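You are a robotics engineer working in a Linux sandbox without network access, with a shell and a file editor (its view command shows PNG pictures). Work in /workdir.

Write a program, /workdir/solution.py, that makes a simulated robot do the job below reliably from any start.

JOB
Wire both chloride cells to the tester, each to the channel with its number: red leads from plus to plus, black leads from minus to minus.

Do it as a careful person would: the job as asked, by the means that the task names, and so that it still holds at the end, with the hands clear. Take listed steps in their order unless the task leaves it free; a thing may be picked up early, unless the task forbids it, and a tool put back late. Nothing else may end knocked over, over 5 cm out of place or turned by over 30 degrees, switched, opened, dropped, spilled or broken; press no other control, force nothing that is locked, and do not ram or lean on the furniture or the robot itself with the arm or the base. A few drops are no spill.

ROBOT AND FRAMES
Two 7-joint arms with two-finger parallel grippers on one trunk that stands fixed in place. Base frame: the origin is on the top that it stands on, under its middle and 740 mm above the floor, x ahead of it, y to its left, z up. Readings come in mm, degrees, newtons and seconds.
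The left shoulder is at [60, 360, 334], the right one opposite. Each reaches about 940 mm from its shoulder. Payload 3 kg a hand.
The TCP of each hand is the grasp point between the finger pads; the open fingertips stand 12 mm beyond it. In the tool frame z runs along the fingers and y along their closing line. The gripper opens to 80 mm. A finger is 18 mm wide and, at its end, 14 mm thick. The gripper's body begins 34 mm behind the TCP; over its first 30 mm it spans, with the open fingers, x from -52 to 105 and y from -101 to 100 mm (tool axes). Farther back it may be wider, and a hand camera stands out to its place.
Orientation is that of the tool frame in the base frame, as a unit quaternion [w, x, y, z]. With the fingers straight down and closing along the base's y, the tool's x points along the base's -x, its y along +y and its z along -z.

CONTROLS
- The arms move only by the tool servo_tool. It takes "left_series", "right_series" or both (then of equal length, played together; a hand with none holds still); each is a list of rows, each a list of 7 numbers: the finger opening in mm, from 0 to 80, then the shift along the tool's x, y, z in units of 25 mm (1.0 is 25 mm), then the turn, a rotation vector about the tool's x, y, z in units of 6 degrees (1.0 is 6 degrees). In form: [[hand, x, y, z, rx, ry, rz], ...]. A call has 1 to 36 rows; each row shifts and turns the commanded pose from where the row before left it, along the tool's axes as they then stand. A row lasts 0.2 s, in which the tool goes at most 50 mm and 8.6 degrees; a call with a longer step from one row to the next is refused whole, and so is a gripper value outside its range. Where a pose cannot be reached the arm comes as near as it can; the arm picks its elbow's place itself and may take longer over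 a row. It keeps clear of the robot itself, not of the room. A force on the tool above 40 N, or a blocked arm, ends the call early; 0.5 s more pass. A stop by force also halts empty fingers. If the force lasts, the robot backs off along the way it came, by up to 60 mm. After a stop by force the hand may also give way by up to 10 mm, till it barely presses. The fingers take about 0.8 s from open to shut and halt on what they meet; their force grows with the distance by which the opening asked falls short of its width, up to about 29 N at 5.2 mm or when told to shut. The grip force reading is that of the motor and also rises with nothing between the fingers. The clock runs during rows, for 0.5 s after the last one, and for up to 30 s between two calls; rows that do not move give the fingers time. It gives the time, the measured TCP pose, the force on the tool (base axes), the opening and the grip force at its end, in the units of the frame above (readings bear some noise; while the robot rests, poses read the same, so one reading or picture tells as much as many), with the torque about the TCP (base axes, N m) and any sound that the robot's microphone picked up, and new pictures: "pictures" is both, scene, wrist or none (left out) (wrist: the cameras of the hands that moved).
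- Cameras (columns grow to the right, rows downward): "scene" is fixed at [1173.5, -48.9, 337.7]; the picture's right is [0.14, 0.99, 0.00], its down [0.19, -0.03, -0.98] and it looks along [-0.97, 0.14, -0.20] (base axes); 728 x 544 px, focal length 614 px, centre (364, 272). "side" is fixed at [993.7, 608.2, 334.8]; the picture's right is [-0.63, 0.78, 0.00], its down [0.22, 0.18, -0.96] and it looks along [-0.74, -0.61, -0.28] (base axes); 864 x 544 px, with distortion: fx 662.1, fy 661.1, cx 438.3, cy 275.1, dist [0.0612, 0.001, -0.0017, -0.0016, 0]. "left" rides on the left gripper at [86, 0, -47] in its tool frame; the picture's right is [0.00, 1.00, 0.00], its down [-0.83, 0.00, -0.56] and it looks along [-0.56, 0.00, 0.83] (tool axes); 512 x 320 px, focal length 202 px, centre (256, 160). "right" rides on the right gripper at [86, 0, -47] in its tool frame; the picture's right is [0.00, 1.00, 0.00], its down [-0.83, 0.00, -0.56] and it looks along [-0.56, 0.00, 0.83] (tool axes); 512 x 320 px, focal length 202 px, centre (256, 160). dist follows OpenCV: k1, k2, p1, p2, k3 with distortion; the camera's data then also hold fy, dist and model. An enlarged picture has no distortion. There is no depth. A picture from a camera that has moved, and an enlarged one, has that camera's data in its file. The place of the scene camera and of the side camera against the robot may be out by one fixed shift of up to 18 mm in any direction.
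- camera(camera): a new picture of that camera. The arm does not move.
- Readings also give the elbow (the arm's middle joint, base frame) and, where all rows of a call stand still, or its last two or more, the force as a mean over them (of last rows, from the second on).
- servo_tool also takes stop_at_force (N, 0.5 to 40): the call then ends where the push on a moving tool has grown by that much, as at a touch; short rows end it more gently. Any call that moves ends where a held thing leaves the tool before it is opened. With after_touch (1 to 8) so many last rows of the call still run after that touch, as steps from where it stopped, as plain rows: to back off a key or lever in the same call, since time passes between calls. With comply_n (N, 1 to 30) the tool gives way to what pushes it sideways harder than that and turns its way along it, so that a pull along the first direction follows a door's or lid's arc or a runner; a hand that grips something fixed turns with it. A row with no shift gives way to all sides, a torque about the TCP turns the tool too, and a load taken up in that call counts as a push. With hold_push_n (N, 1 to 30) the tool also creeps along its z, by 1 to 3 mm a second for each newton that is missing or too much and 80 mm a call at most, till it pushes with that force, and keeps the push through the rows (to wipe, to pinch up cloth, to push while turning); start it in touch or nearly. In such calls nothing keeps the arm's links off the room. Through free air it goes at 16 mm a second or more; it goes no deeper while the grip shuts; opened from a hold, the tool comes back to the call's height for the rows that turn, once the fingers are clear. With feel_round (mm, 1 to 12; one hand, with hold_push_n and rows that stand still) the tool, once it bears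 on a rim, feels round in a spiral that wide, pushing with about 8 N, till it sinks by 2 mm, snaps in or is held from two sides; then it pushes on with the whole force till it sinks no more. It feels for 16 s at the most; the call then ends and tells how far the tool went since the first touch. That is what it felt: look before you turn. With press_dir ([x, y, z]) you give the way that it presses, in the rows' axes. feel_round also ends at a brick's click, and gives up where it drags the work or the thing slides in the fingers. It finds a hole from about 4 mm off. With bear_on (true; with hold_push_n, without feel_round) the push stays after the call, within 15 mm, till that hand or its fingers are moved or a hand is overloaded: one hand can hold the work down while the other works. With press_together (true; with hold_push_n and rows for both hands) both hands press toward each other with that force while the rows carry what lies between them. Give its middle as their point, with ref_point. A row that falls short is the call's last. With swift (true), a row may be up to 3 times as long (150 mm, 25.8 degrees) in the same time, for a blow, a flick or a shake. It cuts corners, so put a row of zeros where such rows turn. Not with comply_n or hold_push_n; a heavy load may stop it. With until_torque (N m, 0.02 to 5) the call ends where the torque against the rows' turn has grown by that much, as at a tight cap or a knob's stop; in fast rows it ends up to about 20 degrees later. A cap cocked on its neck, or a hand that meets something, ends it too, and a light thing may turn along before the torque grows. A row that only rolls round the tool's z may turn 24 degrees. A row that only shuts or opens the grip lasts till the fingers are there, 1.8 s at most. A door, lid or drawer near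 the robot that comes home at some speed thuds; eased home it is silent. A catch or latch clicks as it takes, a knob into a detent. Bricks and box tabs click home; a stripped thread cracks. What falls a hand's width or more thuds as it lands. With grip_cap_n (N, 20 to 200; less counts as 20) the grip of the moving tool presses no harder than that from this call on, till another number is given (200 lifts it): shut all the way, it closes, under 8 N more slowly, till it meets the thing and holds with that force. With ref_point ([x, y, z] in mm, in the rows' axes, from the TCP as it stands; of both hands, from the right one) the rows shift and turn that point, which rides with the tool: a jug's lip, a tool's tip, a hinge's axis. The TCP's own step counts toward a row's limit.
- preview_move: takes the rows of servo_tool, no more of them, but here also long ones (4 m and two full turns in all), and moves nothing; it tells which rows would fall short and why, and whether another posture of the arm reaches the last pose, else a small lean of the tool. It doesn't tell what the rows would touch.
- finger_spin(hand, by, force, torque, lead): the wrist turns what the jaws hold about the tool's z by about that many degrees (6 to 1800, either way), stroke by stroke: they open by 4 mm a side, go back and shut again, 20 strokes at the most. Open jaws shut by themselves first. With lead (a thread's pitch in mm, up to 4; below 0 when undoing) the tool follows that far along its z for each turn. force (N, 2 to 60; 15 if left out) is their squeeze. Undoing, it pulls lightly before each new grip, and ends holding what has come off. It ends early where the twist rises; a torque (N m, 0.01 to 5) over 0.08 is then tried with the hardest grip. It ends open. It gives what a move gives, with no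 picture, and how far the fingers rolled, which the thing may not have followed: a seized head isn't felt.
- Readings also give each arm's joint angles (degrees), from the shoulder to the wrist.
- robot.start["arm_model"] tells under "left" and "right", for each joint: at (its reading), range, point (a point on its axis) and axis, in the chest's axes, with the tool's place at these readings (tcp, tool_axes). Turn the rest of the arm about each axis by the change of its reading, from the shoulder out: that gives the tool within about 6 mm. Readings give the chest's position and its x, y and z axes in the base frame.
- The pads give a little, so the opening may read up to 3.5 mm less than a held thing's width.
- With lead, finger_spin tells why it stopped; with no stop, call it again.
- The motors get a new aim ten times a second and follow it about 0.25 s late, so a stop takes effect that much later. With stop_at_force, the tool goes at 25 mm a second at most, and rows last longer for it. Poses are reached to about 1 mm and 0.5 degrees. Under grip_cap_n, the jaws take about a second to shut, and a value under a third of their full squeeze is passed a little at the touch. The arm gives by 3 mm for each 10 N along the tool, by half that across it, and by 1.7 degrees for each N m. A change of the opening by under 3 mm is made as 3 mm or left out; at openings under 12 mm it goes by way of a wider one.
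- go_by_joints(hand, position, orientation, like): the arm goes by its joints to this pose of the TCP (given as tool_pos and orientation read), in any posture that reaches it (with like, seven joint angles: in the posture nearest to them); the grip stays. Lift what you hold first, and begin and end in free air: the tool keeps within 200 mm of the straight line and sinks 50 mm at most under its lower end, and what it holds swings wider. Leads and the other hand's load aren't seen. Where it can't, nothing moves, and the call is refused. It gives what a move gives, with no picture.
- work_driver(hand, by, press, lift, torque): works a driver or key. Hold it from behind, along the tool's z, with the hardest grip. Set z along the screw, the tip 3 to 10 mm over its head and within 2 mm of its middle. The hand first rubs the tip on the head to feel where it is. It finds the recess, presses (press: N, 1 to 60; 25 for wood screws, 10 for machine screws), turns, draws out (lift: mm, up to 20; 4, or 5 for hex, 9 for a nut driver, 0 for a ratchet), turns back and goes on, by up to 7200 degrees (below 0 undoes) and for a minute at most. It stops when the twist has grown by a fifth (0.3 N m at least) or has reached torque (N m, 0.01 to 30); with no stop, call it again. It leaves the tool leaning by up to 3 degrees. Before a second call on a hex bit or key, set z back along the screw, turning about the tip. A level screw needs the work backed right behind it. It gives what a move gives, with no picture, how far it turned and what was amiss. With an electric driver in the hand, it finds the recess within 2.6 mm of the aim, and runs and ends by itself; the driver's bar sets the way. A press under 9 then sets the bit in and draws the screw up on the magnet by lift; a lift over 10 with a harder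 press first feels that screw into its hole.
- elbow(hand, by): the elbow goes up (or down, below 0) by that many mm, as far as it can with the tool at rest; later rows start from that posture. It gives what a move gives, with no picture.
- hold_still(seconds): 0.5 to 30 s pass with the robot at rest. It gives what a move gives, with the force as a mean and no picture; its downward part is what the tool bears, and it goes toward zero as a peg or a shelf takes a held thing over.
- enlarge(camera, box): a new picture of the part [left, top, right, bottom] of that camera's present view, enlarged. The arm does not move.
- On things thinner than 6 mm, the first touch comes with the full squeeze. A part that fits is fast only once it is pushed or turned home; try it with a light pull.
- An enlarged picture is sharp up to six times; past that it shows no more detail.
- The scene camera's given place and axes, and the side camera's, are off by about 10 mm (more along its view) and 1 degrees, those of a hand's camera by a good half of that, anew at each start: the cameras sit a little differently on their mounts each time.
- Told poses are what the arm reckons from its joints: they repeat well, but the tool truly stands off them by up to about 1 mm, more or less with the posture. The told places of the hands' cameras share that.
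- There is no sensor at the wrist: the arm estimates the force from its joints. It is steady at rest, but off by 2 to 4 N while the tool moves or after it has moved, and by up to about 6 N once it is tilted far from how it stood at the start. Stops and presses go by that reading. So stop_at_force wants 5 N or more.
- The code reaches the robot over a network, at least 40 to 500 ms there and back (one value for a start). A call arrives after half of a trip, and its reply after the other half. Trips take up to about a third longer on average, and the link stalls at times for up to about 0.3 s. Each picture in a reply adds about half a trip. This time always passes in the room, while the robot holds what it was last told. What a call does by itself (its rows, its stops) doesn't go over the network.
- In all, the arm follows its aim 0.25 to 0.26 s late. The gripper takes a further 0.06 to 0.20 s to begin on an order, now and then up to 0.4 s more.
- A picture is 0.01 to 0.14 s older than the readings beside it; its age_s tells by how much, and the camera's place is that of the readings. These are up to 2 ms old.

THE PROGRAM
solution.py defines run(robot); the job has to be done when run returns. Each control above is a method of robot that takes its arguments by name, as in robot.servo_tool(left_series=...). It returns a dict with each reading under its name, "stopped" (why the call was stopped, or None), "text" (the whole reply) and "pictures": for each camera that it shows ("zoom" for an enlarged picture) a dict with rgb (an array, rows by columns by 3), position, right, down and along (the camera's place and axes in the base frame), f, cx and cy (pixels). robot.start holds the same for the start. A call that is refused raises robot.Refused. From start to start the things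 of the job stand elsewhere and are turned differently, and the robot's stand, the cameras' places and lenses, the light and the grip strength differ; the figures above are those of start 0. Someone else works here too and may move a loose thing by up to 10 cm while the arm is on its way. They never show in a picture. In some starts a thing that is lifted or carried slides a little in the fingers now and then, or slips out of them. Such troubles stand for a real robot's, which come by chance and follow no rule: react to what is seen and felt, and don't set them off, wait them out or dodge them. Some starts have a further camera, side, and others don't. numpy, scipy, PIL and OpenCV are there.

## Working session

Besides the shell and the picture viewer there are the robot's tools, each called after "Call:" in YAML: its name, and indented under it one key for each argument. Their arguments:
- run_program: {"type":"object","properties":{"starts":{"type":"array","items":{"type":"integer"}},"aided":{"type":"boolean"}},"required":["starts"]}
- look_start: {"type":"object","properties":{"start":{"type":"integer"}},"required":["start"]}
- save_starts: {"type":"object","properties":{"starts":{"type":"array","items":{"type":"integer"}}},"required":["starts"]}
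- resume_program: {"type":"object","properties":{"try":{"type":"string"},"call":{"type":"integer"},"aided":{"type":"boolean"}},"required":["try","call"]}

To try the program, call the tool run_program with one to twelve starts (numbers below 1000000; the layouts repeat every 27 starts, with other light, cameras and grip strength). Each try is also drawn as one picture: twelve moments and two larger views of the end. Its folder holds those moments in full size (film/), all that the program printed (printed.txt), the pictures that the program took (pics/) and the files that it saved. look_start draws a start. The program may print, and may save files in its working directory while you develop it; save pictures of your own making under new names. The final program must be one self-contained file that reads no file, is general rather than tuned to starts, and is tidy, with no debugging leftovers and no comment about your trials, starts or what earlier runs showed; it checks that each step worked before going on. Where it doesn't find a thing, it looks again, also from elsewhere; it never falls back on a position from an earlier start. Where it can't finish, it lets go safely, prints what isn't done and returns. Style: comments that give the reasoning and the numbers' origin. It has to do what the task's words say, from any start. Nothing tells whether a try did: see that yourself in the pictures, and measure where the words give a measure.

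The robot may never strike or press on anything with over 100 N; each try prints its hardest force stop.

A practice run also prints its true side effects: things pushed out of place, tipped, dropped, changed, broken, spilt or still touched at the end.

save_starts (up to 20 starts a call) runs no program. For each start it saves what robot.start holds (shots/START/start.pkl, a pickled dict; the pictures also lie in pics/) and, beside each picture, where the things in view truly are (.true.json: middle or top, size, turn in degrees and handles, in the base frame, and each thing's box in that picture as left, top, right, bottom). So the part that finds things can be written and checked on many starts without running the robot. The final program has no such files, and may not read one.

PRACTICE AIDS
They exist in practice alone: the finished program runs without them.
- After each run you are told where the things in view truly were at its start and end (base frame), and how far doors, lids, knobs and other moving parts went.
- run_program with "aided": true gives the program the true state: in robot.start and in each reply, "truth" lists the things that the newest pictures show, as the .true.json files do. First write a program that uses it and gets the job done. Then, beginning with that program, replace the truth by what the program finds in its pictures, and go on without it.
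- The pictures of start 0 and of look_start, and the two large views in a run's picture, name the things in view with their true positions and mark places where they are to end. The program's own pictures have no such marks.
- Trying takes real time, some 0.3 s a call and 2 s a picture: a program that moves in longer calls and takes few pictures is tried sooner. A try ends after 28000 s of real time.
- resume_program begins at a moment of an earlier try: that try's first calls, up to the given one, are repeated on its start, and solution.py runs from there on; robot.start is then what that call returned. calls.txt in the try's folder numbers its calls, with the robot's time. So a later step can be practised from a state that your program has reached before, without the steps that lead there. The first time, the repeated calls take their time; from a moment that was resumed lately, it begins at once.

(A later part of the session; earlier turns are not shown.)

```bash
cd /workdir && cat src/a_head.py src/b_vision.py
```

```text
"""Wire two chloride cells to the channels of the tester with four banana leads.

The sockets face away from the robot and lie only 45 mm above the bench, so a plug is
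picked with the hand leaning back by 40 degrees and is pushed in with the same lean: the
hand's body then stays in front of the housing and its camera passes over the top.
Everything is found with the hand cameras, whose mounts are first calibrated on the
tester, which is bolted down.

Units are mm, degrees and newtons, in the base frame.  The yaw of a housing is the
direction in which its sockets face, and the yaw of a plug points from its pin to its
cord, so that a seated plug has the yaw of its housing.
"""
import itertools
from dataclasses import dataclass

import cv2
import numpy as np
from scipy.ndimage import map_coordinates
from scipy.spatial.transform import Rotation

UP = np.array([0.0, 0.0, 1.0])
COLOURS = ("black", "red")

# The parts' dimensions, measured by triangulation from calibrated hand camera pictures.
SOCKET_Z = 45.0
DISC_RADIUS = 12.3           # the coloured disc round a socket
PIN = 18.0                   # a plug: pin, cylindrical body, conical boot, then the cord
BODY = 30.0
BOOT = 10.0
BODY_RADIUS = 6.5
BOOT_RADII = (4.45, 3.05)
CORD = 335.0                 # from boot to boot
BENCH = (285.0, 600.0)       # its edges, before and beside the middle of the tester's face


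@dataclass(frozen=True)
class Build:
    """The shape of a housing; sideways measures count from the middle of its face."""
    half_width: float
    depth: float
    height: float
    sockets: tuple           # minus (black) and plus (red) alternate
    label_at: float          # two blue labels, this far to either side
    label_half: float
    label_z: tuple
    digit_at: float          # the number's place, from the middle of its label
    digit_height: float


TESTER = Build(135.0, 110.0, 125.0, (-99.0, -37.0, 37.0, 99.0), 68.0, 50.0, (81.8, 101.7), 39.6, 11.7)
CELL = Build(70.0, 130.0, 130.0, (-47.5, 47.5), 47.5, 22.5, (98.8, 116.8), 15.4, 8.2)


class Trouble(Exception):
    """A step did not work; the caller looks again and tries anew."""


def turn(axis, degrees):
    return Rotation.from_euler(axis, degrees, degrees=True).as_matrix()


def heading(yaw):
    return np.array([np.cos(np.radians(yaw)), np.sin(np.radians(yaw)), 0.0])


def yaw_of(vector):
    return float(np.degrees(np.arctan2(vector[1], vector[0])))


def wrap(degrees):
    return (degrees + 180.0) % 360.0 - 180.0


def length(vectors):
    return np.linalg.norm(vectors, axis=-1)


def unit(vectors):
    return vectors / np.maximum(length(vectors), 1e-9)[..., None]


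def grid(*axes):
    """All combinations of the given coordinates, one point to a row."""
    return np.stack(np.meshgrid(*axes, indexing="ij"), -1).reshape(-1, len(axes)).astype(float)


def corners(low, high):
    return grid(*zip(low, high))


class Housing:
    """The tester or a cell.  Its pose is (x, y, yaw) of the foot of its face's middle."""

    def __init__(self, build, pose):
        self.build = build
        self.pose = np.array(pose, float)

    @property
    def yaw(self):
        return float(self.pose[2])

    @property
    def middle(self):
        return self.place([-self.build.depth / 2, 0.0, 0.0])

    def place(self, local):
        """From (out of the face, sideways, up) to the base frame."""
        c, s = heading(self.yaw)[:2]
        return np.asarray(local, float) @ [[c, s, 0], [-s, c, 0], [0, 0, 1]] + [*self.pose[:2], 0]

    def local(self, points):
        c, s = heading(self.yaw)[:2]
        return (np.asarray(points, float) - [*self.pose[:2], 0]) @ [[c, -s, 0], [s, c, 0], [0, 0, 1]]

    def socket(self, index):
        return self.place([0.0, self.build.sockets[index], SOCKET_Z])

    def blocks(self):
        """The solid as boxes (low corner, high corner) in its own frame."""
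        b = self.build
        shell = ([-b.depth, -b.half_width, 0], [0, b.half_width, b.height])
        if b is TESTER:
            return [shell, ([-95, -160, 0], [-15, 160, 26])]                # with its brackets
        return [shell, ([-122, -78, 8], [-8, 78, 122]), ([-74, -57, 0], [-56, 57, 145])]  # nuts, caps


@dataclass
class Plug:
    colour: str
    front: np.ndarray        # the middle of the body's front face, where the pin begins
    yaw: float
    score: float = 1.0

    def at(self, back):
        """The point on the axis so far behind the front face."""
        return self.front + back * heading(self.yaw)


# ------------------------------------------------------------------------------ pictures

class View:
    """A hand camera's picture, with the camera's told pose corrected for its mount."""

    def __init__(self, picture, mount):
        self.rgb = np.asarray(picture["rgb"], np.float32)
        self.f = picture["f"]
        self.centre = np.array([picture["cx"], picture["cy"]])
        self.size = np.array(self.rgb.shape[1::-1])
        u, _, vt = np.linalg.svd(np.stack([picture["right"], picture["down"], picture["along"]], 1))
        self.told = np.asarray(picture["position"], float), u @ vt
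        self.set_mount(mount)
        # A lens blurs light, not its gamma code, so edges lie true only in linear light.
        # Green is low on red, black and blue alike and high on bench and housings.
        self.light = cv2.GaussianBlur((self.rgb[..., 1] / 255) ** 2.3, (0, 0), 0.7)

    def set_mount(self, mount):
        """mount: the camera's shift and turn from its told pose, in its own axes."""
        position, axes = self.told
        self.position = position + axes @ mount[:3]
        self.axes = axes @ Rotation.from_rotvec(np.radians(mount[3:6])).as_matrix()

    def project(self, points):
        local = (points - self.position) @ self.axes
        return local[..., :2] / np.maximum(local[..., 2:], 1.0) * self.f + self.centre

    def at_height(self, pixels, z):
        """Where the rays through these pixels meet the level z."""
        flat = (np.asarray(pixels, float) - self.centre) / self.f
        rays = np.concatenate([flat, np.ones_like(flat[..., :1])], -1) @ self.axes.T
        return self.position + rays * (z - self.position[2]) / np.minimum(rays[..., 2:], -1e-3)

    def shows(self, pixels, margin=0.0):
        return np.all((pixels >= margin) & (pixels <= self.size - margin), -1)

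    def outline(self, points, tangents, outward):
        """A contour in space as pixels, and its outward normals in the picture."""
        pixels = self.project(points)
        along = unit(self.project(points + 0.1 * tangents) - pixels)
        normals = along[:, ::-1] * [1, -1]
        side = np.sum((self.project(points + 0.1 * outward) - pixels) * normals, 1)
        return self, pixels, normals * np.where(side < 0, -1, 1)[:, None]

    def balanced(self):
        """The picture over its median colour: bench and housings, which fill it, become 1."""
        return self.rgb / np.median(self.rgb[::4, ::4].reshape(-1, 3), 0)


def sample(image, pixels, order=1):
    """Pixel coordinates count from the picture's corner, so centres lie at halves."""
    return map_coordinates(image, [pixels[..., 1] - 0.5, pixels[..., 0] - 0.5], order=order, mode="nearest")


def ramp(values, low, high):
    return np.clip((values - low) / (high - low), 0, 1)


def excess(a, b):
    """By how much one colour channel exceeds another, whatever the brightness."""
    return (a - b) / (a + b + 0.1)


def find_edges(view, pixels, normals, reach):
    """The steepest step from dark to light along each normal: its offset, and if it is real."""
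    step = 0.5
    offsets = np.arange(-reach - 2.0, reach + 2.01, step)
    profiles = sample(view.light, pixels[:, None] + normals[:, None] * offsets[:, None], order=3)
    slopes = np.gradient(profiles, axis=1)
    rows = np.arange(len(pixels))
    best = slopes[:, 4:-4].argmax(1) + 4
    before, peak, after = (slopes[rows, best + k] for k in (-1, 0, 1))
    fraction = 0.5 * (before - after) / np.minimum(before - 2 * peak + after, -1e-9)
    dark, light = profiles[rows, best - 4], profiles[rows, best + 4]
    real = (peak >= before) & (peak >= after) & (light > 1.35 * dark + 0.008) & view.shows(pixels, 3)
    return offsets[best] + step * np.clip(fraction, -1, 1), real


def fit_edges(outlines, guess, spread, reaches, bias=0.0):
    """Fit parameters so that the contours outlines(parameters) lie on the pictures' edges.

    The search narrows over reaches (pixels).  spread tells how far each parameter may well
    be from its guess.  Cauchy weights discount hidden parts and strange edges.  Returns the
    parameters and each contour point's remaining offset (NaN where no edge was found).
    """
    def pixels(values):
        return np.vstack([outline[1] for outline in outlines(values)])

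    guess, spread = np.array(guess, float), np.array(spread, float)
    values = guess.copy()
    for reach in reaches:
        contours = outlines(values)
        offsets, real = map(np.concatenate, zip(*(find_edges(*c, reach) for c in contours)))
        offsets = offsets - bias
        real &= np.isfinite(offsets)
        offsets = np.where(real, offsets, 0.0)
        normals = np.vstack([c[2] for c in contours])
        start = pixels(values)
        slopes = np.stack([np.sum((pixels(values + 0.01 * e) - start) * normals, 1) / 0.01
                           for e in np.eye(len(values))], 1)
        change = np.zeros(len(values))
        for scale in np.geomspace(reach, max(reach / 6, 0.4), 8):
            weights = real / (1 + ((offsets - slopes @ change) / scale) ** 2)
            matrix = slopes.T @ (slopes * weights[:, None]) + np.diag(spread ** -2)
            change = np.linalg.solve(matrix, slopes.T @ (weights * offsets) + (guess - values) / spread ** 2)
        values = values + change
    return values, np.where(real, offsets - slopes @ change, np.nan)


# ------------------------------------------------------------------------------ housings

def face_outline(view, housing):
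    """The contours of the socket discs and the labels on a housing's face."""
    b = housing.build
    angles = np.linspace(0, 2 * np.pi, 32, endpoint=False)
    ring = np.c_[np.cos(angles), np.sin(angles)]
    points = [[side, SOCKET_Z] + DISC_RADIUS * ring for side in b.sockets]
    normals = [ring] * len(b.sockets)
    for middle, sign in itertools.product((-b.label_at, b.label_at), (-1, 1)):
        points.append(grid(middle + np.linspace(-0.85, 0.85, 14) * b.label_half, [b.label_z[sign > 0]]))
        normals.append(np.tile([0, sign], (14, 1)))
        if b is TESTER:          # a cell's labels run right to the edges of its blocks
            points.append(grid([middle + sign * b.label_half], np.mean(b.label_z) + np.linspace(-5, 5, 5)))
            normals.append(np.tile([sign, 0], (5, 1)))
    points, normals = np.vstack(points), np.vstack(normals)
    sideways = heading(housing.yaw + 90)
    return view.outline(housing.place(np.c_[np.zeros(len(points)), points]),
                        np.outer(normals[:, 0], UP) - np.outer(normals[:, 1], sideways),
                        np.outer(normals[:, 0], sideways) + np.outer(normals[:, 1], UP))


def fit_housing(view, housing, slack):
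    """The housing as this picture shows it within about slack mm, or None if it does not."""
    distance = length(housing.place([0, 0, SOCKET_Z]) - view.position)
    reach = max(slack * view.f / distance, 4.0)
    pose, misses = fit_edges(lambda p: [face_outline(view, Housing(housing.build, p))], housing.pose,
                             [slack, slack, slack / 2], [reach, reach * 0.7, reach / 2, 3, 2])
    fitted = Housing(housing.build, pose)
    shown = view.shows(face_outline(view, fitted)[1], 3)
    matched = np.abs(misses) < 1.0
    # A seated plug and its cord may hide a third of a disc, so half of the contour will do.
    return fitted if matched.sum() >= max(20, 0.5 * shown.sum()) else None


def face_pattern(build):
    """Points on a face by the colour that they must have."""
    label = np.vstack([grid([0], m + np.linspace(-0.85, 0.85, 7) * build.label_half,
                            np.mean(build.label_z) + np.array([-6, 0, 6]))
                       for m in (-build.label_at, build.label_at)])
    black, red = (grid([0], np.add.outer(build.sockets[k::2], [-7, 7]).ravel(), SOCKET_Z + np.array([-3, 4]))
                  for k in (0, 1))
    plain = grid([0], np.add.outer(build.sockets, [-18, 18]).ravel(), [SOCKET_Z - 10, SOCKET_Z + 10])
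    return {"left label": label[:21], "right label": label[21:], "black": black, "red": red, "plain": plain}


def find_housings(view):
    """All housings whose face the picture shows, roughly, each with a score up to 1.

    Each blue patch is tried as a label and each red one as a plus socket, of either build
    and at every yaw.  Varying its height allows for a camera up to 20 mm off its told place.
    """
    r, g, b = cv2.split(cv2.GaussianBlur(view.balanced(), (0, 0), 0.6))
    # From afar the white lettering runs into the labels and leaves them a pale blue.
    blue = cv2.morphologyEx(ramp(excess(b, r), 0.06, 0.14), cv2.MORPH_CLOSE, np.ones((5, 5)))
    red = ramp(excess(r, g), 0.1, 0.3)
    dark = ramp(g / (cv2.dilate(g, np.ones((15, 15))) + 0.01), 0.7, 0.45)
    colours = {"left label": blue, "right label": blue, "red": red,
               "black": dark * (1 - red), "plain": (1 - dark) * (1 - red) * (1 - blue)}
    found = []
    for build in (TESTER, CELL):
        pattern = face_pattern(build)
        for mask, places, z in ((blue, (-build.label_at, build.label_at), np.mean(build.label_z)),
                                (red, build.sockets[1::2], SOCKET_Z)):
            _, _, stats, centres = cv2.connectedComponentsWithStats((mask > 0.5).astype(np.uint8))
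            yaws, sides, lifts = grid(np.arange(-70, 71, 2.5), places, np.arange(-18, 19, 6)).T
            sideways = np.c_[-np.sin(np.radians(yaws)), np.cos(np.radians(yaws)), 0 * yaws]
            for centre in centres[1:][stats[1:, cv2.CC_STAT_AREA] > 25] + 0.5:
                feet = view.at_height(centre, (z + lifts)[:, None]) - sides[:, None] * sideways - z * UP
                shares = []
                for name, points in pattern.items():
                    pixels = view.project(feet[:, None] + points[:, 1:2] * sideways[:, None] + points[:, 2:] * UP)
                    shares.append(np.mean(sample(colours[name], pixels) * view.shows(pixels), 1))
                scores = (np.mean(shares, 0) + np.min(shares, 0)) / 2 - np.abs(lifts) / 1000
                best = scores.argmax()
                # The varied height stood for the camera's error: go back to the true height.
                foot = view.at_height(view.project(feet[best] + z * UP), z)
                if scores[best] > 0.65:
                    found.append((float(scores[best]), Housing(build, [*foot[:2], yaws[best]])))
    return distinct(found)


def distinct(scored):
    """The best of each group of housings that stand in one place."""
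    kept = []
    for score, housing in sorted(scored, key=lambda item: -item[0]):
        if all(length(housing.pose[:2] - other.pose[:2]) > 110 for _, other in kept):
            kept.append((score, housing))
    return kept


def calibrate(views, tester):
    """A camera's mount and the tester's pose, from pictures of its face from several sides."""
    def outlines(values):
        for view in views:
            view.set_mount(values[:6])
        return [face_outline(view, Housing(TESTER, values[6:])) for view in views]

    # From a guess that is 10 mm off, the contours may settle on the lettering.  That matches
    # a third of their points at most, and the true fit nearly all.
    fits = []
    for shift in sorted(grid([0, -10, 10], [0, -7, 7, -14, 14], [0, -12, 12, -24, 24]), key=length):
        values, misses = fit_edges(outlines, [*shift, 0, 0, 0, *tester.pose],
                                   [8, 8, 12, 1, 1, 1, 30, 30, 5], [20, 16, 12, 8, 5, 3, 2])
        fits.append((np.mean(np.abs(misses) < 1.0), values))
        if fits[-1][0] > 0.95:
            break
    share, values = max(fits, key=lambda fit: fit[0])
    if share < 0.6:
        raise Trouble("the tester's face does not fit the calibration pictures")
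    outlines(values)
    return values[:6], Housing(TESTER, values[6:])


# The strokes of a bold 1 and 2, in units of the digit's height from its middle (y downward).
GLYPHS = (([(-0.24, -0.26), (0.02, -0.42), (0.02, 0.42)], [(-0.24, 0.43), (0.25, 0.43)]),
          ([(-0.23, -0.26), (-0.15, -0.39), (0.0, -0.43), (0.15, -0.39), (0.22, -0.24), (0.15, -0.06),
            (-0.13, 0.18), (-0.25, 0.42), (0.26, 0.42)],))


def looks_like_two(view, housing, side):
    """Above 0 if the label on this side (-1 or 1) ends in a 2, below 0 if in a 1."""
    b = housing.build
    scale = 40               # samples to the digit's height
    sideways = side * b.label_at + b.digit_at + np.arange(-24, 25) * b.digit_height / scale
    heights = np.mean(b.label_z) - np.arange(-30, 31) * b.digit_height / scale
    patch = sample(view.rgb[..., 0], view.project(housing.place(grid([0], sideways, heights))))
    patch = patch.reshape(len(sideways), len(heights)).T.astype(np.float32)
    matches = []
    for strokes in GLYPHS:
        ink = np.zeros((47, 35), np.float32)
        cv2.polylines(ink, [np.int32(np.round(np.array(s) * scale + [17, 23])) for s in strokes], False, 1.0, 6)
        matches.append(cv2.matchTemplate(patch, cv2.GaussianBlur(ink, (0, 0), 2.5), cv2.TM_CCOEFF_NORMED).max())
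    return matches[1] - matches[0]
```

```bash
cd /workdir && cat src/c_leads.py src/d_motion.py
```

```text
# --------------------------------------------------------------------------------- leads

# Scores of a plug on the map: a free one has 0.9 to 1, one half covered 0.83, and a cord that
# hangs in the air, and so looks thick, up to 0.84.
LIKELY, CLEAR = 0.8, 0.85
FLANKS, FRONT_RIM, REAR_RIM = slice(0, 60), slice(60, 72), slice(72, 80)     # of plug_outline


def plug_outline(view, front, yaw):
    """A plug's silhouette: the flanks of body and boot, and the body's two rims."""
    axis = heading(yaw)
    camera_back = (view.position - front) @ axis
    towards = view.position - front - camera_back * axis
    distance, towards = length(towards), unit(towards)
    across = np.cross(axis, towards)
    on_boot = np.linspace(0.3, 0.85, 6)
    backs = np.r_[np.linspace(1.5, BODY - 2, 24), BODY + BOOT * on_boot]
    radii = np.r_[np.full(24, BODY_RADIUS), np.interp(on_boot, [0, 1], BOOT_RADII)][:, None]
    points, tangents, outward = [], [], []
    for side in (-1, 1):
        rim = radii / distance * towards + side * np.sqrt(1 - (radii / distance) ** 2) * across
        points.append(front + backs[:, None] * axis + radii * rim)
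        tangents.append(np.tile(axis, (len(backs), 1)))
        outward.append(np.tile(side * across, (len(backs), 1)))
    # Of an end face, the far rim borders on the background if the face is in view.  Pin
    # and boot cover the middle of the rims.
    for back, way, shares in ((0.0, -1, np.linspace(0.45, 0.8, 6)), (BODY, 1, np.linspace(0.76, 0.9, 4))):
        shares = np.r_[-shares, shares][:, None]
        near = np.sign((back - camera_back) * way)
        rim = shares * across + near * np.sqrt(1 - shares ** 2) * towards
        points.append(front + back * axis + BODY_RADIUS * rim)
        tangents.append(np.cross(axis, rim))
        outward.append(np.tile(way * axis, (len(shares), 1)))
    return view.outline(np.vstack(points), np.vstack(tangents), np.vstack(outward))


def colour_at(view, plug):
    """The colour of the plug's body, or None if nothing dark or red is there."""
    pixels = view.project(np.array([plug.at(back) for back in np.linspace(3, 15, 7)]))
    flanks = view.project(np.array([plug.at(4.0) + side * heading(plug.yaw + 90) for side in (-12, 12)]))
    r, g, _ = (np.median(sample(channel, pixels)) for channel in cv2.split(view.rgb / 255))
    if excess(r, g) > 0.2:
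        return "red"
    return "black" if g < 0.85 * sample(view.rgb[..., 1] / 255, flanks).max() else None


def fit_plug(view, plug):
    """A lying plug as this picture shows it within 4 mm of its place on the map, or None.

    A shadow on one side and a streak of gloss on the other make a second outline, 3 mm
    beside the true one.  Only the true one has a sharp step in colour on both flanks.
    """
    def placed(values):          # the middle is fitted, so that place and yaw are independent
        return np.array([*values[:2], BODY_RADIUS]) - BODY / 2 * heading(values[2]), values[2]

    def weaker_flank(candidate):
        _, pixels, normals = plug_outline(view, candidate.front, candidate.yaw)
        steps = [sample(channel, pixels + 1.5 * normals) - sample(channel, pixels - 1.5 * normals)
                 for channel in cv2.split(view.rgb)]
        return length(np.transpose(steps)[FLANKS]).reshape(2, -1).mean(1).min()

    fits, reach = [], max(4 * view.f / length(plug.front - view.position), 4.0)
    for aside, skew in itertools.product((0, -3, 3), (0, -7, 7)):
        guess = [*(plug.at(BODY / 2) + aside * heading(plug.yaw + 90))[:2], plug.yaw + skew]
        values, misses = fit_edges(lambda v: [plug_outline(view, *placed(v))], guess, [4, 4, 12],
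                                   [reach, reach * 0.7, reach / 2, reach / 3, 3, 2.5])
        fit, matched = Plug(plug.colour, *placed(values)), np.abs(misses) < 1.5
        if matched[FLANKS].mean() > 0.45 and matched[FRONT_RIM].mean() > 0.3 and colour_at(view, fit) == plug.colour:
            fits.append(fit)
    return max([*fits, plug], key=weaker_flank) if fits else None


def fit_held(view, plug):
    """The front of a held plug, or None.  The pads keep its yaw and hide all but 12 mm of it."""
    free = np.r_[0:10, 30:40, FRONT_RIM]

    def outlines(values):
        _, pixels, normals = plug_outline(view, np.array([*values, plug.front[2]]), plug.yaw)
        return [(view, pixels[free], normals[free])]

    millimetre = view.f / length(plug.front - view.position)
    for back in (0.0, -4.0, 4.0):        # pads that turn a plug into line also shift it along itself
        values, misses = fit_edges(outlines, plug.at(back)[:2], [4, 4], millimetre * np.array([5, 3, 2, 1, 0.6]))
        matched = np.abs(misses) < 0.4 * millimetre
        if min(matched[:20].mean(), matched[20:].mean()) > 0.4:
            return np.array([*values, plug.front[2]])
    return None


def gap_at(view, seated):
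    """How far the plug in a socket stands proud of the pose seated, or None if none is there.

    The front rim is lost against the disc of the same colour, so the rear rim is sought.
    """
    gaps = np.arange(-3.0, PIN, 0.25)
    contrasts = []
    for gap in gaps:
        _, pixels, normals = plug_outline(view, seated.at(gap), seated.yaw)
        step = 0.8 * view.f / length(seated.front - view.position) * normals[REAR_RIM]
        inside, outside = (sample(view.light, pixels[REAR_RIM] + way * step) for way in (-1, 1))
        contrasts.append(np.mean((outside - inside) / (outside + inside + 0.01)))
    gap = float(gaps[np.argmax(contrasts)])
    there = colour_at(view, Plug(seated.colour, seated.at(gap + 12), seated.yaw)) == seated.colour
    return gap if there and max(contrasts) > 0.15 else None


@dataclass
class Crossing:
    """Where the cords of two lying plugs cross, before either meets any other."""
    upper: Plug
    lower: Plug
    place: np.ndarray
    linked: bool             # further on they cross again, with the other one on top

    def bearing(self, point):
        """Degrees from the lower plug as seen from the crossing, counted toward the upper plug."""
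        lower, upper, point = (yaw_of(p[:2] - self.place) for p in (self.lower.at(-PIN), self.upper.at(-PIN), point))
        return wrap(point - lower) * np.sign(wrap(upper - lower))

    def hooks(self, plug, aim):
        """Whether carrying a plug of the lower lead to this aim would wind its cord round the other.

        That happens if it passes over the upper plug, or lifts the upper cord right behind it.
        """
        beyond = self.bearing(aim) > self.bearing(self.upper.at(-PIN))
        if plug is self.lower:
            return beyond or length(self.place - plug.front[:2]) < 2 * (BODY + BOOT)
        return plug.colour == self.lower.colour and not beyond


class BenchMap:
    """Pictures laid flat on the bench, a millimetre to a pixel, as red and black ink."""
    LEVEL = 5.0              # between the axes of a lying cord and a lying plug
    ORIGIN = np.array([130.0, -760.0])
    SIZE = (640, 1520)       # all that the hands can reach in front of the arms' bases
    STEP = 5.0               # of a traced cord

    def __init__(self):
        self.views = []
        self.detail, self.seen, self.redness = np.zeros((3, *self.SIZE), np.float32)
        self.ink = dict(zip(COLOURS, np.zeros((2, *self.SIZE), np.float32)))

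    @staticmethod
    def detail_of(view, points):
        """Pixels to the millimetre, less for a slanting ray, which shows cords too thick."""
        return view.f * view.position[2] ** 2 / length(points - view.position) ** 3

    def add(self, view, hidden):
        """Take over what this picture shows best; hidden lists convex solids by their corners."""
        points = grid(*(o + np.arange(n) + 0.5 for o, n in zip(self.ORIGIN, self.SIZE)), [self.LEVEL])
        points = points.reshape(*self.SIZE, 3)
        pixels = view.project(points)
        free = np.ones(view.rgb.shape[:2], np.uint8)
        for corners in hidden:
            hull = cv2.convexHull(view.project(corners).clip(-5000, 5000).astype(np.int32))
            cv2.fillConvexPoly(free, hull, 0)
        detail = self.detail_of(view, points) * sample(free, pixels, 0) * view.shows(pixels, 1)
        sharp = cv2.GaussianBlur(view.balanced(), (0, 0), 0.5 * view.f / view.position[2])
        flat = cv2.remap(sharp, (pixels - 0.5).astype(np.float32), None, cv2.INTER_CUBIC,
                         borderMode=cv2.BORDER_REPLICATE)
        # Closing with a square wider than two plugs leaves the bare bench and its broad shadows.
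        bare = cv2.morphologyEx(cv2.GaussianBlur(flat[..., 1], (0, 0), 2), cv2.MORPH_CLOSE, np.ones((33, 33)))
        r, g, _ = cv2.split(flat / np.maximum(bare, 0.15)[..., None])
        # Against the bench, red has an excess of 0.5, black a green of 0.3 and shadow of 0.75.
        inks = {"red": ramp(excess(r, g), 0.12, 0.34), "black": ramp(g, 0.72, 0.52) * ramp(excess(r, g), 0.16, 0.08)}
        better = detail > self.detail
        for colour, ink in inks.items():     # closing fills the streak of gloss on a plug
            self.ink[colour][better] = cv2.morphologyEx(ink, cv2.MORPH_CLOSE, np.ones((3, 3)))[better]
        self.detail[better], self.seen[better], self.redness[better] = detail[better], 1, np.maximum(r - g, 0)[better]
        self.views.append(view)

    def value(self, image, points):
        return sample(image, (points[..., :2] - self.ORIGIN)[..., ::-1])

    def cover(self, image, point, yaw, backs, sides):
        """The square millimetres that an image covers of a rectangle along a plug."""
        points = point[:2] + grid(np.arange(*backs), np.arange(*sides)) @ turn("z", yaw)[:2, :2].T
        return float(self.value(image, points).sum())

    def foreign(self, plug):
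        """An image of all that lies about, except this plug and the first half of its cord."""
        def draw(canvas, points, value, width):
            pixels = np.int32(np.array(points)[:, :2] - self.ORIGIN)[:, ::-1]
            return cv2.polylines(canvas, [pixels], False, value, width)

        image, body = np.minimum(sum(self.ink.values()), 1), [plug.at(0), plug.at(BODY + BOOT)]
        draw(image, [plug.at(-PIN), plug.at(0)], 0.0, 6)
        draw(image, body, 0.0, 17)
        draw(image, self.follow(plug)[0][0], 0.0, 10)
        # What reaches no further than 14 mm from the plug's axis is its own shadow.
        blots = cv2.connectedComponents(np.uint8(image > 0.1))[1]
        image *= np.isin(blots, blots[draw(np.ones(self.SIZE, np.uint8), body, 0, 28) > 0])
        for other in self.others(plug):      # bright pins leave no ink
            draw(image, [other.at(0), other.at(-PIN)], 1.0, 4)
        return image

    def others(self, plug):
        return [other for colour in COLOURS for other in self.plugs(colour)
                if other.score > CLEAR and (colour != plug.colour or length(other.at(15) - plug.at(15)) > 8)]

    def plugs(self, colour):
        """The lying plugs of this colour, the clearest first."""
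        ink = self.ink[colour]
        # Points as (behind the body's middle, sideways), with the ink due there and a weight:
        # both halves of the body and the boot are inked; beside them and ahead nothing is.
        parts = ((grid([-12, -8, -4, 0], [-4.5, 0, 4.5]), 1, 2), (grid([0, 4, 8, 12], [-4.5, 0, 4.5]), 1, 2),
                 (grid([18, 22, 26, 30], [0]), 1, 1), (grid(np.arange(-12, 13, 6), [-11, 11]), 0, 1.5),
                 (grid([24, 28], [-7, 7]), 0, 0.7), (grid([-19, -22], [-5, 5]), 0, 1),
                 (grid([-38, -42, -46], [-2, 0, 2]), 0, 0.7))
        whole = cv2.erode(self.seen, np.ones((15, 15)))
        middles = np.argwhere((cv2.blur(ink, (9, 9)) * whole)[::2, ::2] > 0.55) * 2 + self.ORIGIN + 0.5
        yaws = np.arange(-180, 180, 6)
        scores = np.zeros((len(middles), len(yaws)))
        for (column, yaw), (points, due, weight) in itertools.product(enumerate(yaws), parts):
            places = middles[:, None] + points @ turn("z", yaw)[:2, :2].T
            fits = (1 - np.abs(self.value(ink, places) - due)) * (0.5 + 0.5 * self.value(self.seen, places))
            scores[:, column] += weight * fits.mean(1) / sum(part[2] for part in parts)
        plugs = []
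        for row in np.argsort(-scores.max(1)):
            yaw, score = float(yaws[scores[row].argmax()]), scores[row].max()
            plug = Plug(colour, np.array([*middles[row], BODY_RADIUS]) - BODY / 2 * heading(yaw), yaw, score)
            if score > LIKELY and all(length(plug.at(b) - other.at(a)) > 10 for other in plugs
                                    for a in (5, 15, 25, 35) for b in (10, 20)):
                plugs.append(plug)
        return plugs

    def follow(self, plug):
        """Beam search along the first half of a plug's cord: paths, end headings and costs."""
        # A seated plug is above the bench and shows on the map where the ray through it lands.
        view = max(self.views, key=lambda v: self.detail_of(v, plug.at(BODY) * [1, 1, 0]))
        boot, beyond = (view.at_height(view.project(plug.at(BODY + BOOT + d)), self.LEVEL) for d in (0, 5))
        bends = np.array([-20, -11, -5, 0, 5, 11, 20])
        paths, costs = boot[None, None, :2], np.zeros(1)
        yaws = np.array([plug.yaw + wrap(yaw_of(beyond - boot) - plug.yaw)])
        ink = cv2.GaussianBlur(self.ink[plug.colour], (0, 0), 1.0)
        for _ in range(round(CORD / 2 / self.STEP)):
            parents = np.repeat(np.arange(len(yaws)), len(bends))
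            bend = np.tile(bends, len(yaws))
            yaws = yaws[parents] + bend
            ends = paths[parents, -1] + self.STEP * np.c_[np.cos(np.radians(yaws)), np.sin(np.radians(yaws))]
            blank = 1 - np.minimum(1.8 * self.value(ink, ends), 1)
            # A hidden stretch is neither for nor against a path.
            costs = costs[parents] + np.where(self.value(self.seen, ends) > 0.5, blank, 0.3) + (bend / 35) ** 2
            order = np.argsort(costs)
            cells = np.c_[ends / 2.5, yaws / 10][order].round().astype(int) @ [1 << 24, 1 << 12, 1]
            keep = order[np.sort(np.unique(cells, return_index=True)[1])[:700]]
            paths = np.concatenate([paths[parents[keep]], ends[keep, None]], 1)
            yaws, costs = yaws[keep], costs[keep]
        return paths, yaws, costs

    def course(self, plug):
        """A lying plug and the first half of its cord, as points a millimetre apart."""
        points = np.vstack([plug.front[:2], self.follow(plug)[0][0]])
        along = np.r_[0, np.cumsum(length(np.diff(points, axis=0)))]
        return np.c_[tuple(np.interp(np.arange(along[-1]), along, values) for values in points.T)]

    def red_on_top(self, course, at):
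        """Whether a red lead lies on a black one so far along its course, or None if in doubt.

        Blur spreads red over a black cord but keeps its sum across the cord.  That falls
        below half of the usual where the red cord is covered, and stays above 0.7 on top.
        """
        across = np.gradient(course, axis=0)[:, None, ::-1] * [1, -1] * np.arange(-8, 9)[:, None]
        widths = np.interp(np.arange(len(course)), [BODY, BODY + BOOT], [2 * BODY_RADIUS, 4])
        redness = self.value(self.redness, course[:, None] + across).sum(1) / widths
        stretch = slice(max(at - 4, 0), at + 8)
        share = redness[stretch].min() / max(np.median(redness), 0.01)
        return None if 0.5 < share < 0.7 or self.value(self.seen, course[stretch]).min() < 0.99 else bool(share > 0.5)

    def crossing(self, plug):
        """The first crossing of a plug's cord with that of a plug of the other colour, or None."""
        own, found = self.course(plug), []
        for other in (other for other in self.others(plug) if other.colour != plug.colour):
            # How far along either course they meet; a slanting crossing is up to 15 mm long.
            meetings = np.argwhere(length(own[:, None] - self.course(other)) < 1.0)
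            if len(meetings) and meetings[0, 1] < meetings[:, 1].min() + 15:
                found.append(dict(zip((plug.colour, other.colour), zip((plug, other), meetings.T))))
        if not found:
            return None
        first = min(found, key=lambda ends: ends[plug.colour][1][0])
        (red, meetings), (black, _) = first["red"], first["black"]
        course = self.course(red)
        on_top, *later = (self.red_on_top(course, at) for at in (meetings[0], *meetings[meetings > meetings[0] + 20][:1]))
        if on_top is None:
            return None
        return Crossing(*((red, black) if on_top else (black, red)), course[meetings[0]], later == [not on_top])

    def pairs(self, plugs):
        """Which of these plugs (of one colour) share a cord, as pairs of indices.

        Two traced halves are one cord if they meet head on.  The cost counts steps without
        ink: a cord in full view has under 10, two strange halves have 30 and more.
        """
        halves = [self.follow(plug) for plug in plugs]
        joins = []
        for i, j in itertools.combinations(range(len(plugs)), 2):
            (paths_a, yaws_a, costs_a), (paths_b, yaws_b, costs_b) = halves[i], halves[j]
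            gap = paths_b[None, :, -1] - paths_a[:, None, -1]
            ahead = np.c_[np.cos(np.radians(yaws_a)), np.sin(np.radians(yaws_a))][:, None]
            along = np.sum(gap * ahead, -1)
            aside = length(gap - along[..., None] * ahead)
            kink = wrap(yaws_b[None] - yaws_a[:, None] + 180)
            misfit = np.sqrt((along / 10) ** 2 + (aside / 5) ** 2 + (kink / 20) ** 2)
            joins.append((float(np.min(costs_a[:, None] + costs_b[None] + misfit)), i, j))
        pairs = []
        for cost, i, j in sorted(joins):
            if cost < 19 and not any({i, j} & set(pair) for pair in pairs):
                pairs.append((i, j))
        return pairs


# -------------------------------------------------------------------------------- motion

# A lying plug can be taken with up to 45 degrees of lean before the hand's body meets the
# bench, and the camera clears the housings at a socket from 30 degrees on.
LEAN = 40.0
TRAVEL_Z = 74.0              # the TCP's height at which fingers and plug pass over seated plugs
CAMERA = np.array([86.0, 0.0, -47.0])        # in the tool frame; close enough to aim with
CAMERA_TILT = 34.0           # the line of sight from the tool's z, toward the fingers


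@dataclass
class Pose:
    """A hand pose.  At yaw 0 the fingers close along y, and a lean points them at the robot."""
    position: np.ndarray
    yaw: float
    lean: float = LEAN

    @classmethod
    def with_camera_at(cls, position, yaw, lean):
        pose = cls(np.array(position, float), yaw, lean)
        return pose.moved(-pose.axes @ CAMERA)

    @classmethod
    def pinching(cls, point, yaw, lean=LEAN):
        """With the fingertips' lowest edge on the bench at this point."""
        pose = cls(np.array([*point[:2], 0.0]), yaw, lean)
        return pose.moved(-pose.axes @ [-9.0 if lean > 0 else 0.0, 0.0, 12.0])

    @property
    def axes(self):
        return turn("z", self.yaw) @ turn("y", self.lean) @ np.diag([-1.0, 1.0, -1.0])

    def place(self, local):
        return self.position + np.asarray(local) @ self.axes.T

    def moved(self, shift):
        return Pose(self.position + shift, self.yaw, self.lean)

    def backed(self, distance):
        """Drawn back along the fingers."""
        return self.moved(-distance * self.axes[:, 2])

    def raised_to(self, z):
        return self.moved(UP * max(z - self.position[2], 0.0))

    def steps_to(self, goal, step, angle=7.0):
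        shift, yaw, lean = goal.position - self.position, goal.yaw - self.yaw, goal.lean - self.lean
        count = int(np.ceil(max(length(shift) / step, np.hypot(yaw, lean) / angle, 1)))
        return [Pose(self.position + k * shift, self.yaw + k * yaw, self.lean + k * lean)
                for k in np.arange(1, count + 1) / count]


def surface(low, high):
    """Points on the faces of a box, at most 12 mm apart."""
    points = grid(*(np.linspace(a, b, int(np.ceil(abs(b - a) / 12)) + 1) for a, b in zip(low, high)))
    return points[np.any(np.isclose(points, low) | np.isclose(points, high), 1)]


# Boxes round the hand in the tool frame, within the given span: the body's narrow and wide
# part, the box on its back, the camera with its bracket, and the wrist.
HAND = np.vstack([surface(*box) for box in (
    ([-21, -102, -60], [21, 102, -34]), ([-31, -102, -105], [31, 102, -60]), ([-54, -18, -84], [-31, 18, -46]),
    ([68, -24, -85], [105, 24, -52]), ([31, -24, -110], [85, 24, -80]), ([-55, -55, -210], [55, 55, -105]))])
FINGER = np.vstack([surface([-9, 0, -10], [9, 14, 12]), surface([-10, 0, -34], [10, 27, -10])])


def hand_points(opening):
    finger = FINGER + [0, opening / 2, 0]
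    return np.vstack([HAND, finger, finger * [1, -1, 1]])


def clearance(points, obstacles):
    """The least distance from these points to any (housing, boxes in its frame)."""
    least = np.inf
    for housing, boxes in obstacles:
        local = housing.local(points)
        for low, high in boxes:
            least = min(least, length(np.maximum(np.maximum(low - local, local - high), 0)).min())
    return least


class Arm:
    """One arm with its camera; side is 1 for the left and -1 for the right."""

    def __init__(self, robot, name, side):
        self.robot, self.name, self.side = robot, name, side
        self.reading = robot.start
        self.mount = np.zeros(6)
        self.opening = 80.0
        self.parking = Pose(np.array([430.0, side * 560.0, 290.0]), 0.0)

    def read(self, quantity):
        return np.array(self.reading[f"{self.name}_{quantity}"], float)

    @property
    def axes(self):
        return Rotation.from_quat(np.roll(self.read("orientation"), -1)).as_matrix()

    @property
    def pose(self):
        x, y, z = self.axes.T
        return Pose(self.read("tool_pos"), wrap(yaw_of(y) - 90), float(np.degrees(np.arctan2(x[2], -z[2]))))

    @property
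    def width(self):
        return float(self.read("gripper_width"))

    def spare_reach(self, pose):
        """How far inside the arm's range a pose lies.

        From the arm model: the last joint's axis is 207 mm behind the TCP and 88 mm beside
        the wrist's centre, which can be 235 to 700 mm from the shoulder with 10 mm in hand.
        """
        arm = pose.place(np.array([0, 0, -207.0])) - [60, self.side * 360, 334]
        along = arm @ pose.axes[:, 2]
        distance = np.hypot(along, np.sqrt(arm @ arm - along ** 2) - 88)
        return min(700 - distance, distance - 235)

    def call(self, control, **arguments):
        try:
            return control(**arguments)
        except self.robot.Refused as refusal:
            raise Trouble(f"a call was refused: {refusal}") from refusal

    def play(self, rows, force=None, **options):
        """Rows of shift and turn, ended by a rise in force; tells why they were stopped, if they were."""
        if force:
            options["stop_at_force"] = force
        series = [[self.opening, *map(float, row)] for row in rows]
        self.reading = self.call(self.robot.servo_tool, **{f"{self.name}_series": series}, **options)
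        return self.reading["stopped"]

    def rows_through(self, goals, step):
        """Rows from the measured pose, so that what the last move fell short is made good."""
        pose, axes, rows = self.pose, self.axes, []
        for goal in goals:
            for following in pose.steps_to(goal, step):
                rows.append([*(following.position - pose.position) @ axes / 25,
                             *Rotation.from_matrix(axes.T @ following.axes).as_rotvec(degrees=True) / 6])
                pose, axes = following, following.axes
        return rows

    def move(self, *goals, step=40.0, force=None):
        """Through free air, step mm to a row."""
        rows = self.rows_through(goals, step)
        for first in range(0, len(rows), 36):
            stopped = self.play(rows[first:first + 36], force)
            if stopped:
                raise Trouble(f"the {self.name} hand was stopped: {stopped}")
        if length(self.pose.position - goals[-1].position) > 12:
            raise Trouble(f"the {self.name} hand fell short of its goal")

    def settle(self, goal):
        """Go to a pose close by and make good what friction in the joints holds back."""
        for _ in range(3):
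            if self.play(self.rows_through([goal], 10.0) + [[0] * 6]):
                raise Trouble(f"the {self.name} hand met something")
            if length(self.pose.position - goal.position) < 0.6:
                break

    def nudge(self, shift, step, force=None):
        """Shift the commanded pose, which keeps up a push; true if a force ended the move."""
        count = int(np.clip(np.ceil(length(shift) / step), 1, 36))
        return bool(self.play([[*shift @ self.axes / 25 / count, 0, 0, 0]] * count, force))

    def twist(self, axis, point, degrees):
        """Five times to and fro about an axis through a point in the tool frame."""
        turns = np.diff([0, 1, 0, -1] * 5 + [0]) * degrees / 6
        self.play([[0, 0, 0, *k * axis @ self.axes] for k in turns], ref_point=[float(v) for v in point])

    def heard(self, sound):
        return sound in str(self.reading.get("heard"))

    def grip(self, opening):
        self.opening = float(opening)
        self.play([[0] * 6] * 3)

    def look(self, at=None, zoom=1.0):
        """A picture, enlarged round a point if one is given."""
        if at is None:
            return View(self.call(self.robot.camera, camera=self.name)["pictures"][self.name], self.mount)
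        picture = self.robot.start["pictures"][self.name]
        size = np.array(picture["rgb"].shape[1::-1])
        right, down, along = (self.axes @ turn("y", -CAMERA_TILT) @ turn("z", 90)).T
        ray = at - self.pose.position - self.axes @ (CAMERA + turn("y", -CAMERA_TILT) @ turn("z", 90) @ self.mount[:3])
        half = size / 2 / zoom
        middle = np.clip(size / 2 + picture["f"] * np.array([ray @ right, ray @ down]) / (ray @ along), half, size - half)
        box = [int(v) for v in (*(middle - half), *(middle + half))]
        return View(self.call(self.robot.enlarge, camera=self.name, box=box)["pictures"]["zoom"], self.mount)

    def finger_shadows(self):
        """Solids that safely cover the fingers, to mask them in a picture."""
        inner = self.width / 2
        return [self.pose.place(corners([-12, side * (inner - 4), -34], [12, side * (inner + 30), 15]))
                for side in (-1, 1)]
```

```bash
cd /workdir && cat src/e_station.py
```

```text
# ----------------------------------------------------------------------------------- job

GRIP_BACK = 24.0             # the fingertips take a plug's body this far behind its front
GRIP_OPENING = 24.0          # 5 mm of play on either side of a plug
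PIN_OPENING = 12.0           # 4 mm on either side of a pin
PLUG_WIDTHS = (10.4, 13.6)   # the opening on a plug: its 13 mm, less the give of the pads
TWIST = 4.0                  # of a plug in its socket; that swings the hand's body by 6 mm
FOOTPRINT = (-17, 15), (-27, 28)             # of the open fingers up to a plug's height: along, across
PIN_FOOTPRINT = (-10, 11), (-20, 21)         # the same at a pin
CRAMPED = 20.0               # square mm of ink under the fingers: 5 mm of a cord
READY = 110.0                # a plug is laid so far before its socket, clear of the hand's way in
SNAG = 9.0                   # a carried lead may pull this hard; 10 N across a plug swing its cell round
PROUD = 1.8                  # a plug that has not snapped in stands 3.5 mm out; pictures err by 1 mm
# Offsets (sideways, up) at which to feel for a hole: a honeycomb whose cells the hole covers.
SEARCH = ((0, 0), (-1.7, -1), (1.7, 1), (1.7, -1), (-1.7, 1), (0, -2), (0, 2))


@dataclass(eq=False)
class Port:
    """A socket that is to get a plug."""
    name: str
    housing: Housing
    index: int
    seated: bool = False

    def plug(self, gap=0.0):
        """A plug in line with the socket, its body's front so far from the face."""
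        front = self.housing.socket(self.index) + gap * heading(self.housing.yaw)
        return Plug(COLOURS[self.index % 2], front, self.housing.yaw)

    def spares(self, plug):
        """By how much a cord that hangs from here, 130 mm far, misses a lying plug and the fingers."""
        out, aside, _ = self.housing.local(plug.at(BODY / 2)) - self.housing.local(self.plug().front)
        return np.hypot(max(out - 130, 0), aside) - 32


@dataclass(eq=False)
class Wire:
    """A connection to make: its two ports, in the order of their y, and where its lead lay."""
    colour: str
    ports: list
    spot: np.ndarray = None
    clearings: int = 0       # how often other plugs were taken out of its way

    @property
    def seated(self):
        return [port for port in self.ports if port.seated]

    @property
    def free(self):
        return [port for port in self.ports if not port.seated]

    @property
    def way(self):
        """The sign of y in which the cord is to run from its one seated plug."""
        return 1 if self.ports[0].seated else -1

    @property
    def middle(self):
        return np.mean([port.plug(READY).front for port in self.ports], 0)

    @property
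    def done(self):
        return len(self.seated) == 2

    @property
    def cell(self):
        return next(port.housing for port in self.ports if port.housing.build is CELL)

    def port_for(self, bench, plug):
        """The end from which the cord's middle runs toward +y is the first, so that it gets no curl."""
        return self.free[0] if self.seated or bench.follow(plug)[1][0] > 0 else self.free[1]

    def beyond_loop(self, point):
        """How far a point lies outside the loop in which the cord lies once both plugs are in.

        The stiff cord forms two legs and a half circle, and loses 7 mm by sagging to the bench.
        """
        first, second = (port.plug().at(BODY + BOOT) for port in self.ports)
        axes = turn("z", self.cell.yaw / 2)
        radius = abs((second - first) @ axes[:, 1]) / 2
        out, aside, _ = (point - (first + second) / 2) @ axes
        return np.hypot(max(out - (CORD - np.pi * radius) / 2 + 7, 0), aside) - radius

    def spares(self, plug):
        """By how much the loop misses a lying plug and the fingers that come to take it."""
        return min(self.beyond_loop(plug.at(-PIN)) - 20, self.beyond_loop(plug.at(GRIP_BACK)) - 38)


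@dataclass
class Grip:
    """A way to take a lead in order to move its plug."""
    pose: Pose
    back: float              # along the lead from the plug's front; below 0 on the pin
    yaw: float = 0.0         # the hand's yaw that would make the plug face the housings
    pull: float = 0.0        # by which the plug comes out from under the cords on it
    along: float = 0.0       # the lead's yaw there
    cover: float = 0.0       # how much of other leads lies under the fingers

    @property
    def opening(self):
        return PIN_OPENING if self.back < 0 else GRIP_OPENING


def holding(plug):
    """The hand's pose when it holds a plug that is placed like this."""
    return Pose.pinching(plug.at(GRIP_BACK), plug.yaw).moved(UP * (plug.front[2] - BODY_RADIUS))


def taking(plug):
    """Roughly the pose for taking a lying plug, to choose the arm by."""
    return holding(Plug(plug.colour, plug.front, np.clip(plug.yaw, -60, 60)))


def carrying(plug, front):
    """The same for a plug whose front is known to lie here in the tool frame."""
    pose = Pose(plug.front, plug.yaw)
    return pose.moved(-pose.axes @ front)


def intrusion(zone, plug):
    """The cost of laying a plug where a port's or wire's cord hangs; let go, it springs up to 25 mm aside."""
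    return 10 * max(25 - zone.spares(plug), 0)


def shifted(cell, change):
    """A cell with its middle shifted and turned by (x, y, degrees)."""
    yaw = cell.yaw + change[2]
    return Housing(CELL, [*(cell.middle + CELL.depth / 2 * heading(yaw))[:2] + change[:2], yaw])


def change_between(before, after):
    return np.array([*(after.middle - before.middle)[:2], after.yaw - before.yaw])


class Station:
    """What stands on the bench, and how the arms get about between it."""

    def __init__(self, robot):
        self.arms = [Arm(robot, "right", -1), Arm(robot, "left", 1)]
        self.arm = None      # the one at work; the other is parked
        self.tester = None
        self.cells = []
        self.wires = []

    @property
    def housings(self):
        return [h for h in (self.tester, *self.cells) if h is not None]

    @property
    def ports(self):
        return [port for wire in self.wires for port in wire.ports]

    def obstacles(self, without=None):
        found = []
        for housing in self.housings:
            sides = [housing.build.sockets[p.index] for p in self.ports if p.housing is housing and p.seated]
            plugs = [([0, s - 8, SOCKET_Z - 7], [BODY + 5, s + 8, SOCKET_Z + 7]) for s in sides]
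            if housing is not without:
                found.append((housing, np.array(housing.blocks() + plugs, float)))
        return found

    def on_bench(self, point, margin):
        out, aside, _ = self.tester.local(point)
        return out < BENCH[0] - margin and abs(aside) < BENCH[1] - margin

    def room(self, pose, opening=GRIP_OPENING, without=None):
        return clearance(pose.place(hand_points(opening)), self.obstacles(without))

    def use(self, arm):
        if self.arm is not arm:
            self.park()
            self.arm = arm

    def park(self):
        if self.arm is not None:
            self.travel(self.arm.parking)
            self.arm = None

    def arm_for(self, *poses):
        """The arm at work if it reaches all these poses with some to spare, else the better one."""
        spare = {arm: min(arm.spare_reach(pose) for pose in poses) for arm in self.arms}
        best = max(self.arms, key=lambda arm: min(spare[arm], 60) + 45 * (arm is self.arm and spare[arm] > 0))
        return best if spare[best] > -10 else None

    def travel(self, goal, step=40.0, ceiling=260.0):
        """Go to a pose above the leads, straight if that is clear, else further out or higher up."""
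        arm = self.arm
        start, goal_above = arm.pose.raised_to(TRAVEL_Z), goal.raised_to(TRAVEL_Z)
        opening = max(arm.opening, arm.width)
        needed = min(12.0, self.room(start, opening) - 1, self.room(goal_above, opening) - 1)
        for out, height in itertools.product((0, 30, 60, 100, 140), (TRAVEL_Z, ceiling)):
            middle = [p.moved(out * heading(0)).raised_to(height) for p in (start, goal_above)]
            for way in ([goal_above], [middle[0], goal_above], [middle[1], goal_above], [*middle, goal_above]):
                poses = [p for a, b in zip([start, *way], way) for p in a.steps_to(b, 15.0)]
                if all(self.room(p, opening) >= needed and arm.spare_reach(p) > -15 for p in poses):
                    return arm.move(start, *way, goal, step=step, force=SNAG if arm.opening == 0 else None)
        raise Trouble("there is no clear way for the hand")

    def search(self, stations):
        """Look at the row of housings from these places along the bench, one after the other."""
        for y in stations:
            pose = Pose.with_camera_at([455, y, 275], 0, 58)
            if self.arm.spare_reach(pose) > 0:
                self.travel(pose)
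                view = self.arm.look()
                yield view, [housing for _, housing in find_housings(view)]

    def calibrate_camera(self):
        """Four pictures of the tester, turned toward this arm as far as its reach demands."""
        arm, tester = self.arm, self.tester
        for shift in np.linspace(0, 1, 5) * arm.side:
            aim = tester.place([0, 60 * shift, 65])
            poses = [Pose.with_camera_at(aim + out * heading(yaw) + up * UP, yaw, lean)
                     for out, up, bearing, lean in ((155, 205, 30 * arm.side, 55), (150, 205, 0, 60),
                                                    (155, 205, -30 * arm.side, 55), (85, 215, 0, 36))
                     for yaw in [tester.yaw + bearing + 25 * shift]]
            if min(map(arm.spare_reach, poses)) > 10:
                break
        views = []
        for pose in poses:
            self.travel(pose)
            views.append(arm.look(tester.place([0, 0, 65]), 1.5))
        arm.mount, fitted = calibrate(views, tester)
        tester.pose = fitted.pose
        return views

    def face_view(self, housing):
        """A close picture of a cell's face, to which its pose is fitted."""
        for swing in (0, 20, -20, 40, -40):
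            yaw = housing.yaw + swing
            pose = Pose.with_camera_at(housing.place([0, 0, 240]) + 130 * heading(yaw), yaw, 58)
            if self.arm.spare_reach(pose) > 0 and self.room(pose, self.arm.opening) > 15:
                self.travel(pose)
                view = self.arm.look(housing.place([0, 0, 80]), 1.8)
                fitted = fit_housing(view, housing, 12)
                if fitted:
                    housing.pose = fitted.pose
                    return view
        return None

    def find_cell(self, side):
        """The cell on this side of the tester and a close picture of it."""
        middle = self.tester.pose[1]
        # With the hand's room between them, a cell's middle is about 260 mm from the tester's.
        for _, housings in self.search(middle + side * np.array([260, 340, 180, 440])):
            for cell in housings:
                if cell.build is CELL and side * (cell.pose[1] - middle) > TESTER.half_width:
                    view = self.face_view(cell)
                    if view:
                        return cell, view
        raise Trouble("a cell was not found")

    def find_tester(self):
        for arm in self.arms:
            self.use(arm)
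            for _, housings in self.search(arm.side * np.array([60, 220, -80, 380])):
                for housing in housings:
                    if housing.build is TESTER:
                        self.tester = housing
                        try:
                            return self.calibrate_camera()
                        except Trouble:
                            self.tester = None
        raise Trouble("the tester was not found")

    def survey(self):
        """Calibrate both cameras, find the housings and read which cell belongs to which channel."""
        self.arm, self.tester, self.cells = None, None, []
        for arm in sorted(self.arms, key=lambda a: -a.side * a.pose.position[1]):
            arm.move(arm.pose.raised_to(arm.parking.position[2]), arm.parking)
        views = self.find_tester()
        cell_twos, first = {}, self.arm
        for arm in sorted(self.arms, key=lambda a: a is not first):
            if arm is not first:
                self.use(arm)
                views += self.calibrate_camera()
            cell, view = self.find_cell(arm.side)
            self.cells.append(cell)
            cell_twos[cell] = sum(looks_like_two(view, cell, side) for side in (-1, 1))
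        channel_twos = {side: sum(looks_like_two(view, self.tester, side) for view in views) for side in (-1, 1)}
        cells, sides = (sorted(twos, key=twos.get) for twos in (cell_twos, channel_twos))
        for number, cell, side in zip((1, 2), cells, sides):
            for index, (colour, pole) in enumerate(zip(COLOURS, ("minus", "plus"))):
                ports = [Port(f"cell {number} {pole}", cell, index),
                         Port(f"channel {number} {pole}", self.tester, index + 1 + side)]
                self.wires.append(Wire(colour, sorted(ports, key=lambda port: port.plug().front[1])))

    def hidden(self):
        """What hides the bench in a picture: housings, seated plugs and the fingers."""
        return self.arm.finger_shadows() + [housing.place(corners(low - 2, high + 2))
                                            for housing, boxes in self.obstacles() for low, high in boxes]

    def map_bench(self, stations):
        """From straight above, with the fingers beyond the bench's edge as far as the reach allows."""
        bench = BenchMap()
        for y in sorted(stations, key=lambda y: abs(y - self.arm.pose.position[1]) if self.arm else y):
            poses = [Pose.with_camera_at([x, y, 330], 0, lean) for x, lean in ((520, 36), (490, 30), (460, 24))]
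            arm = self.arm_for(poses[-1])
            if arm:
                self.use(arm)
                arm.opening = 80.0
                self.travel(next((p for p in poses if arm.spare_reach(p) > 0), poses[-1]))
                bench.add(arm.look(np.array([430, y, 0.0]), 1.3), self.hidden())
        return bench
```

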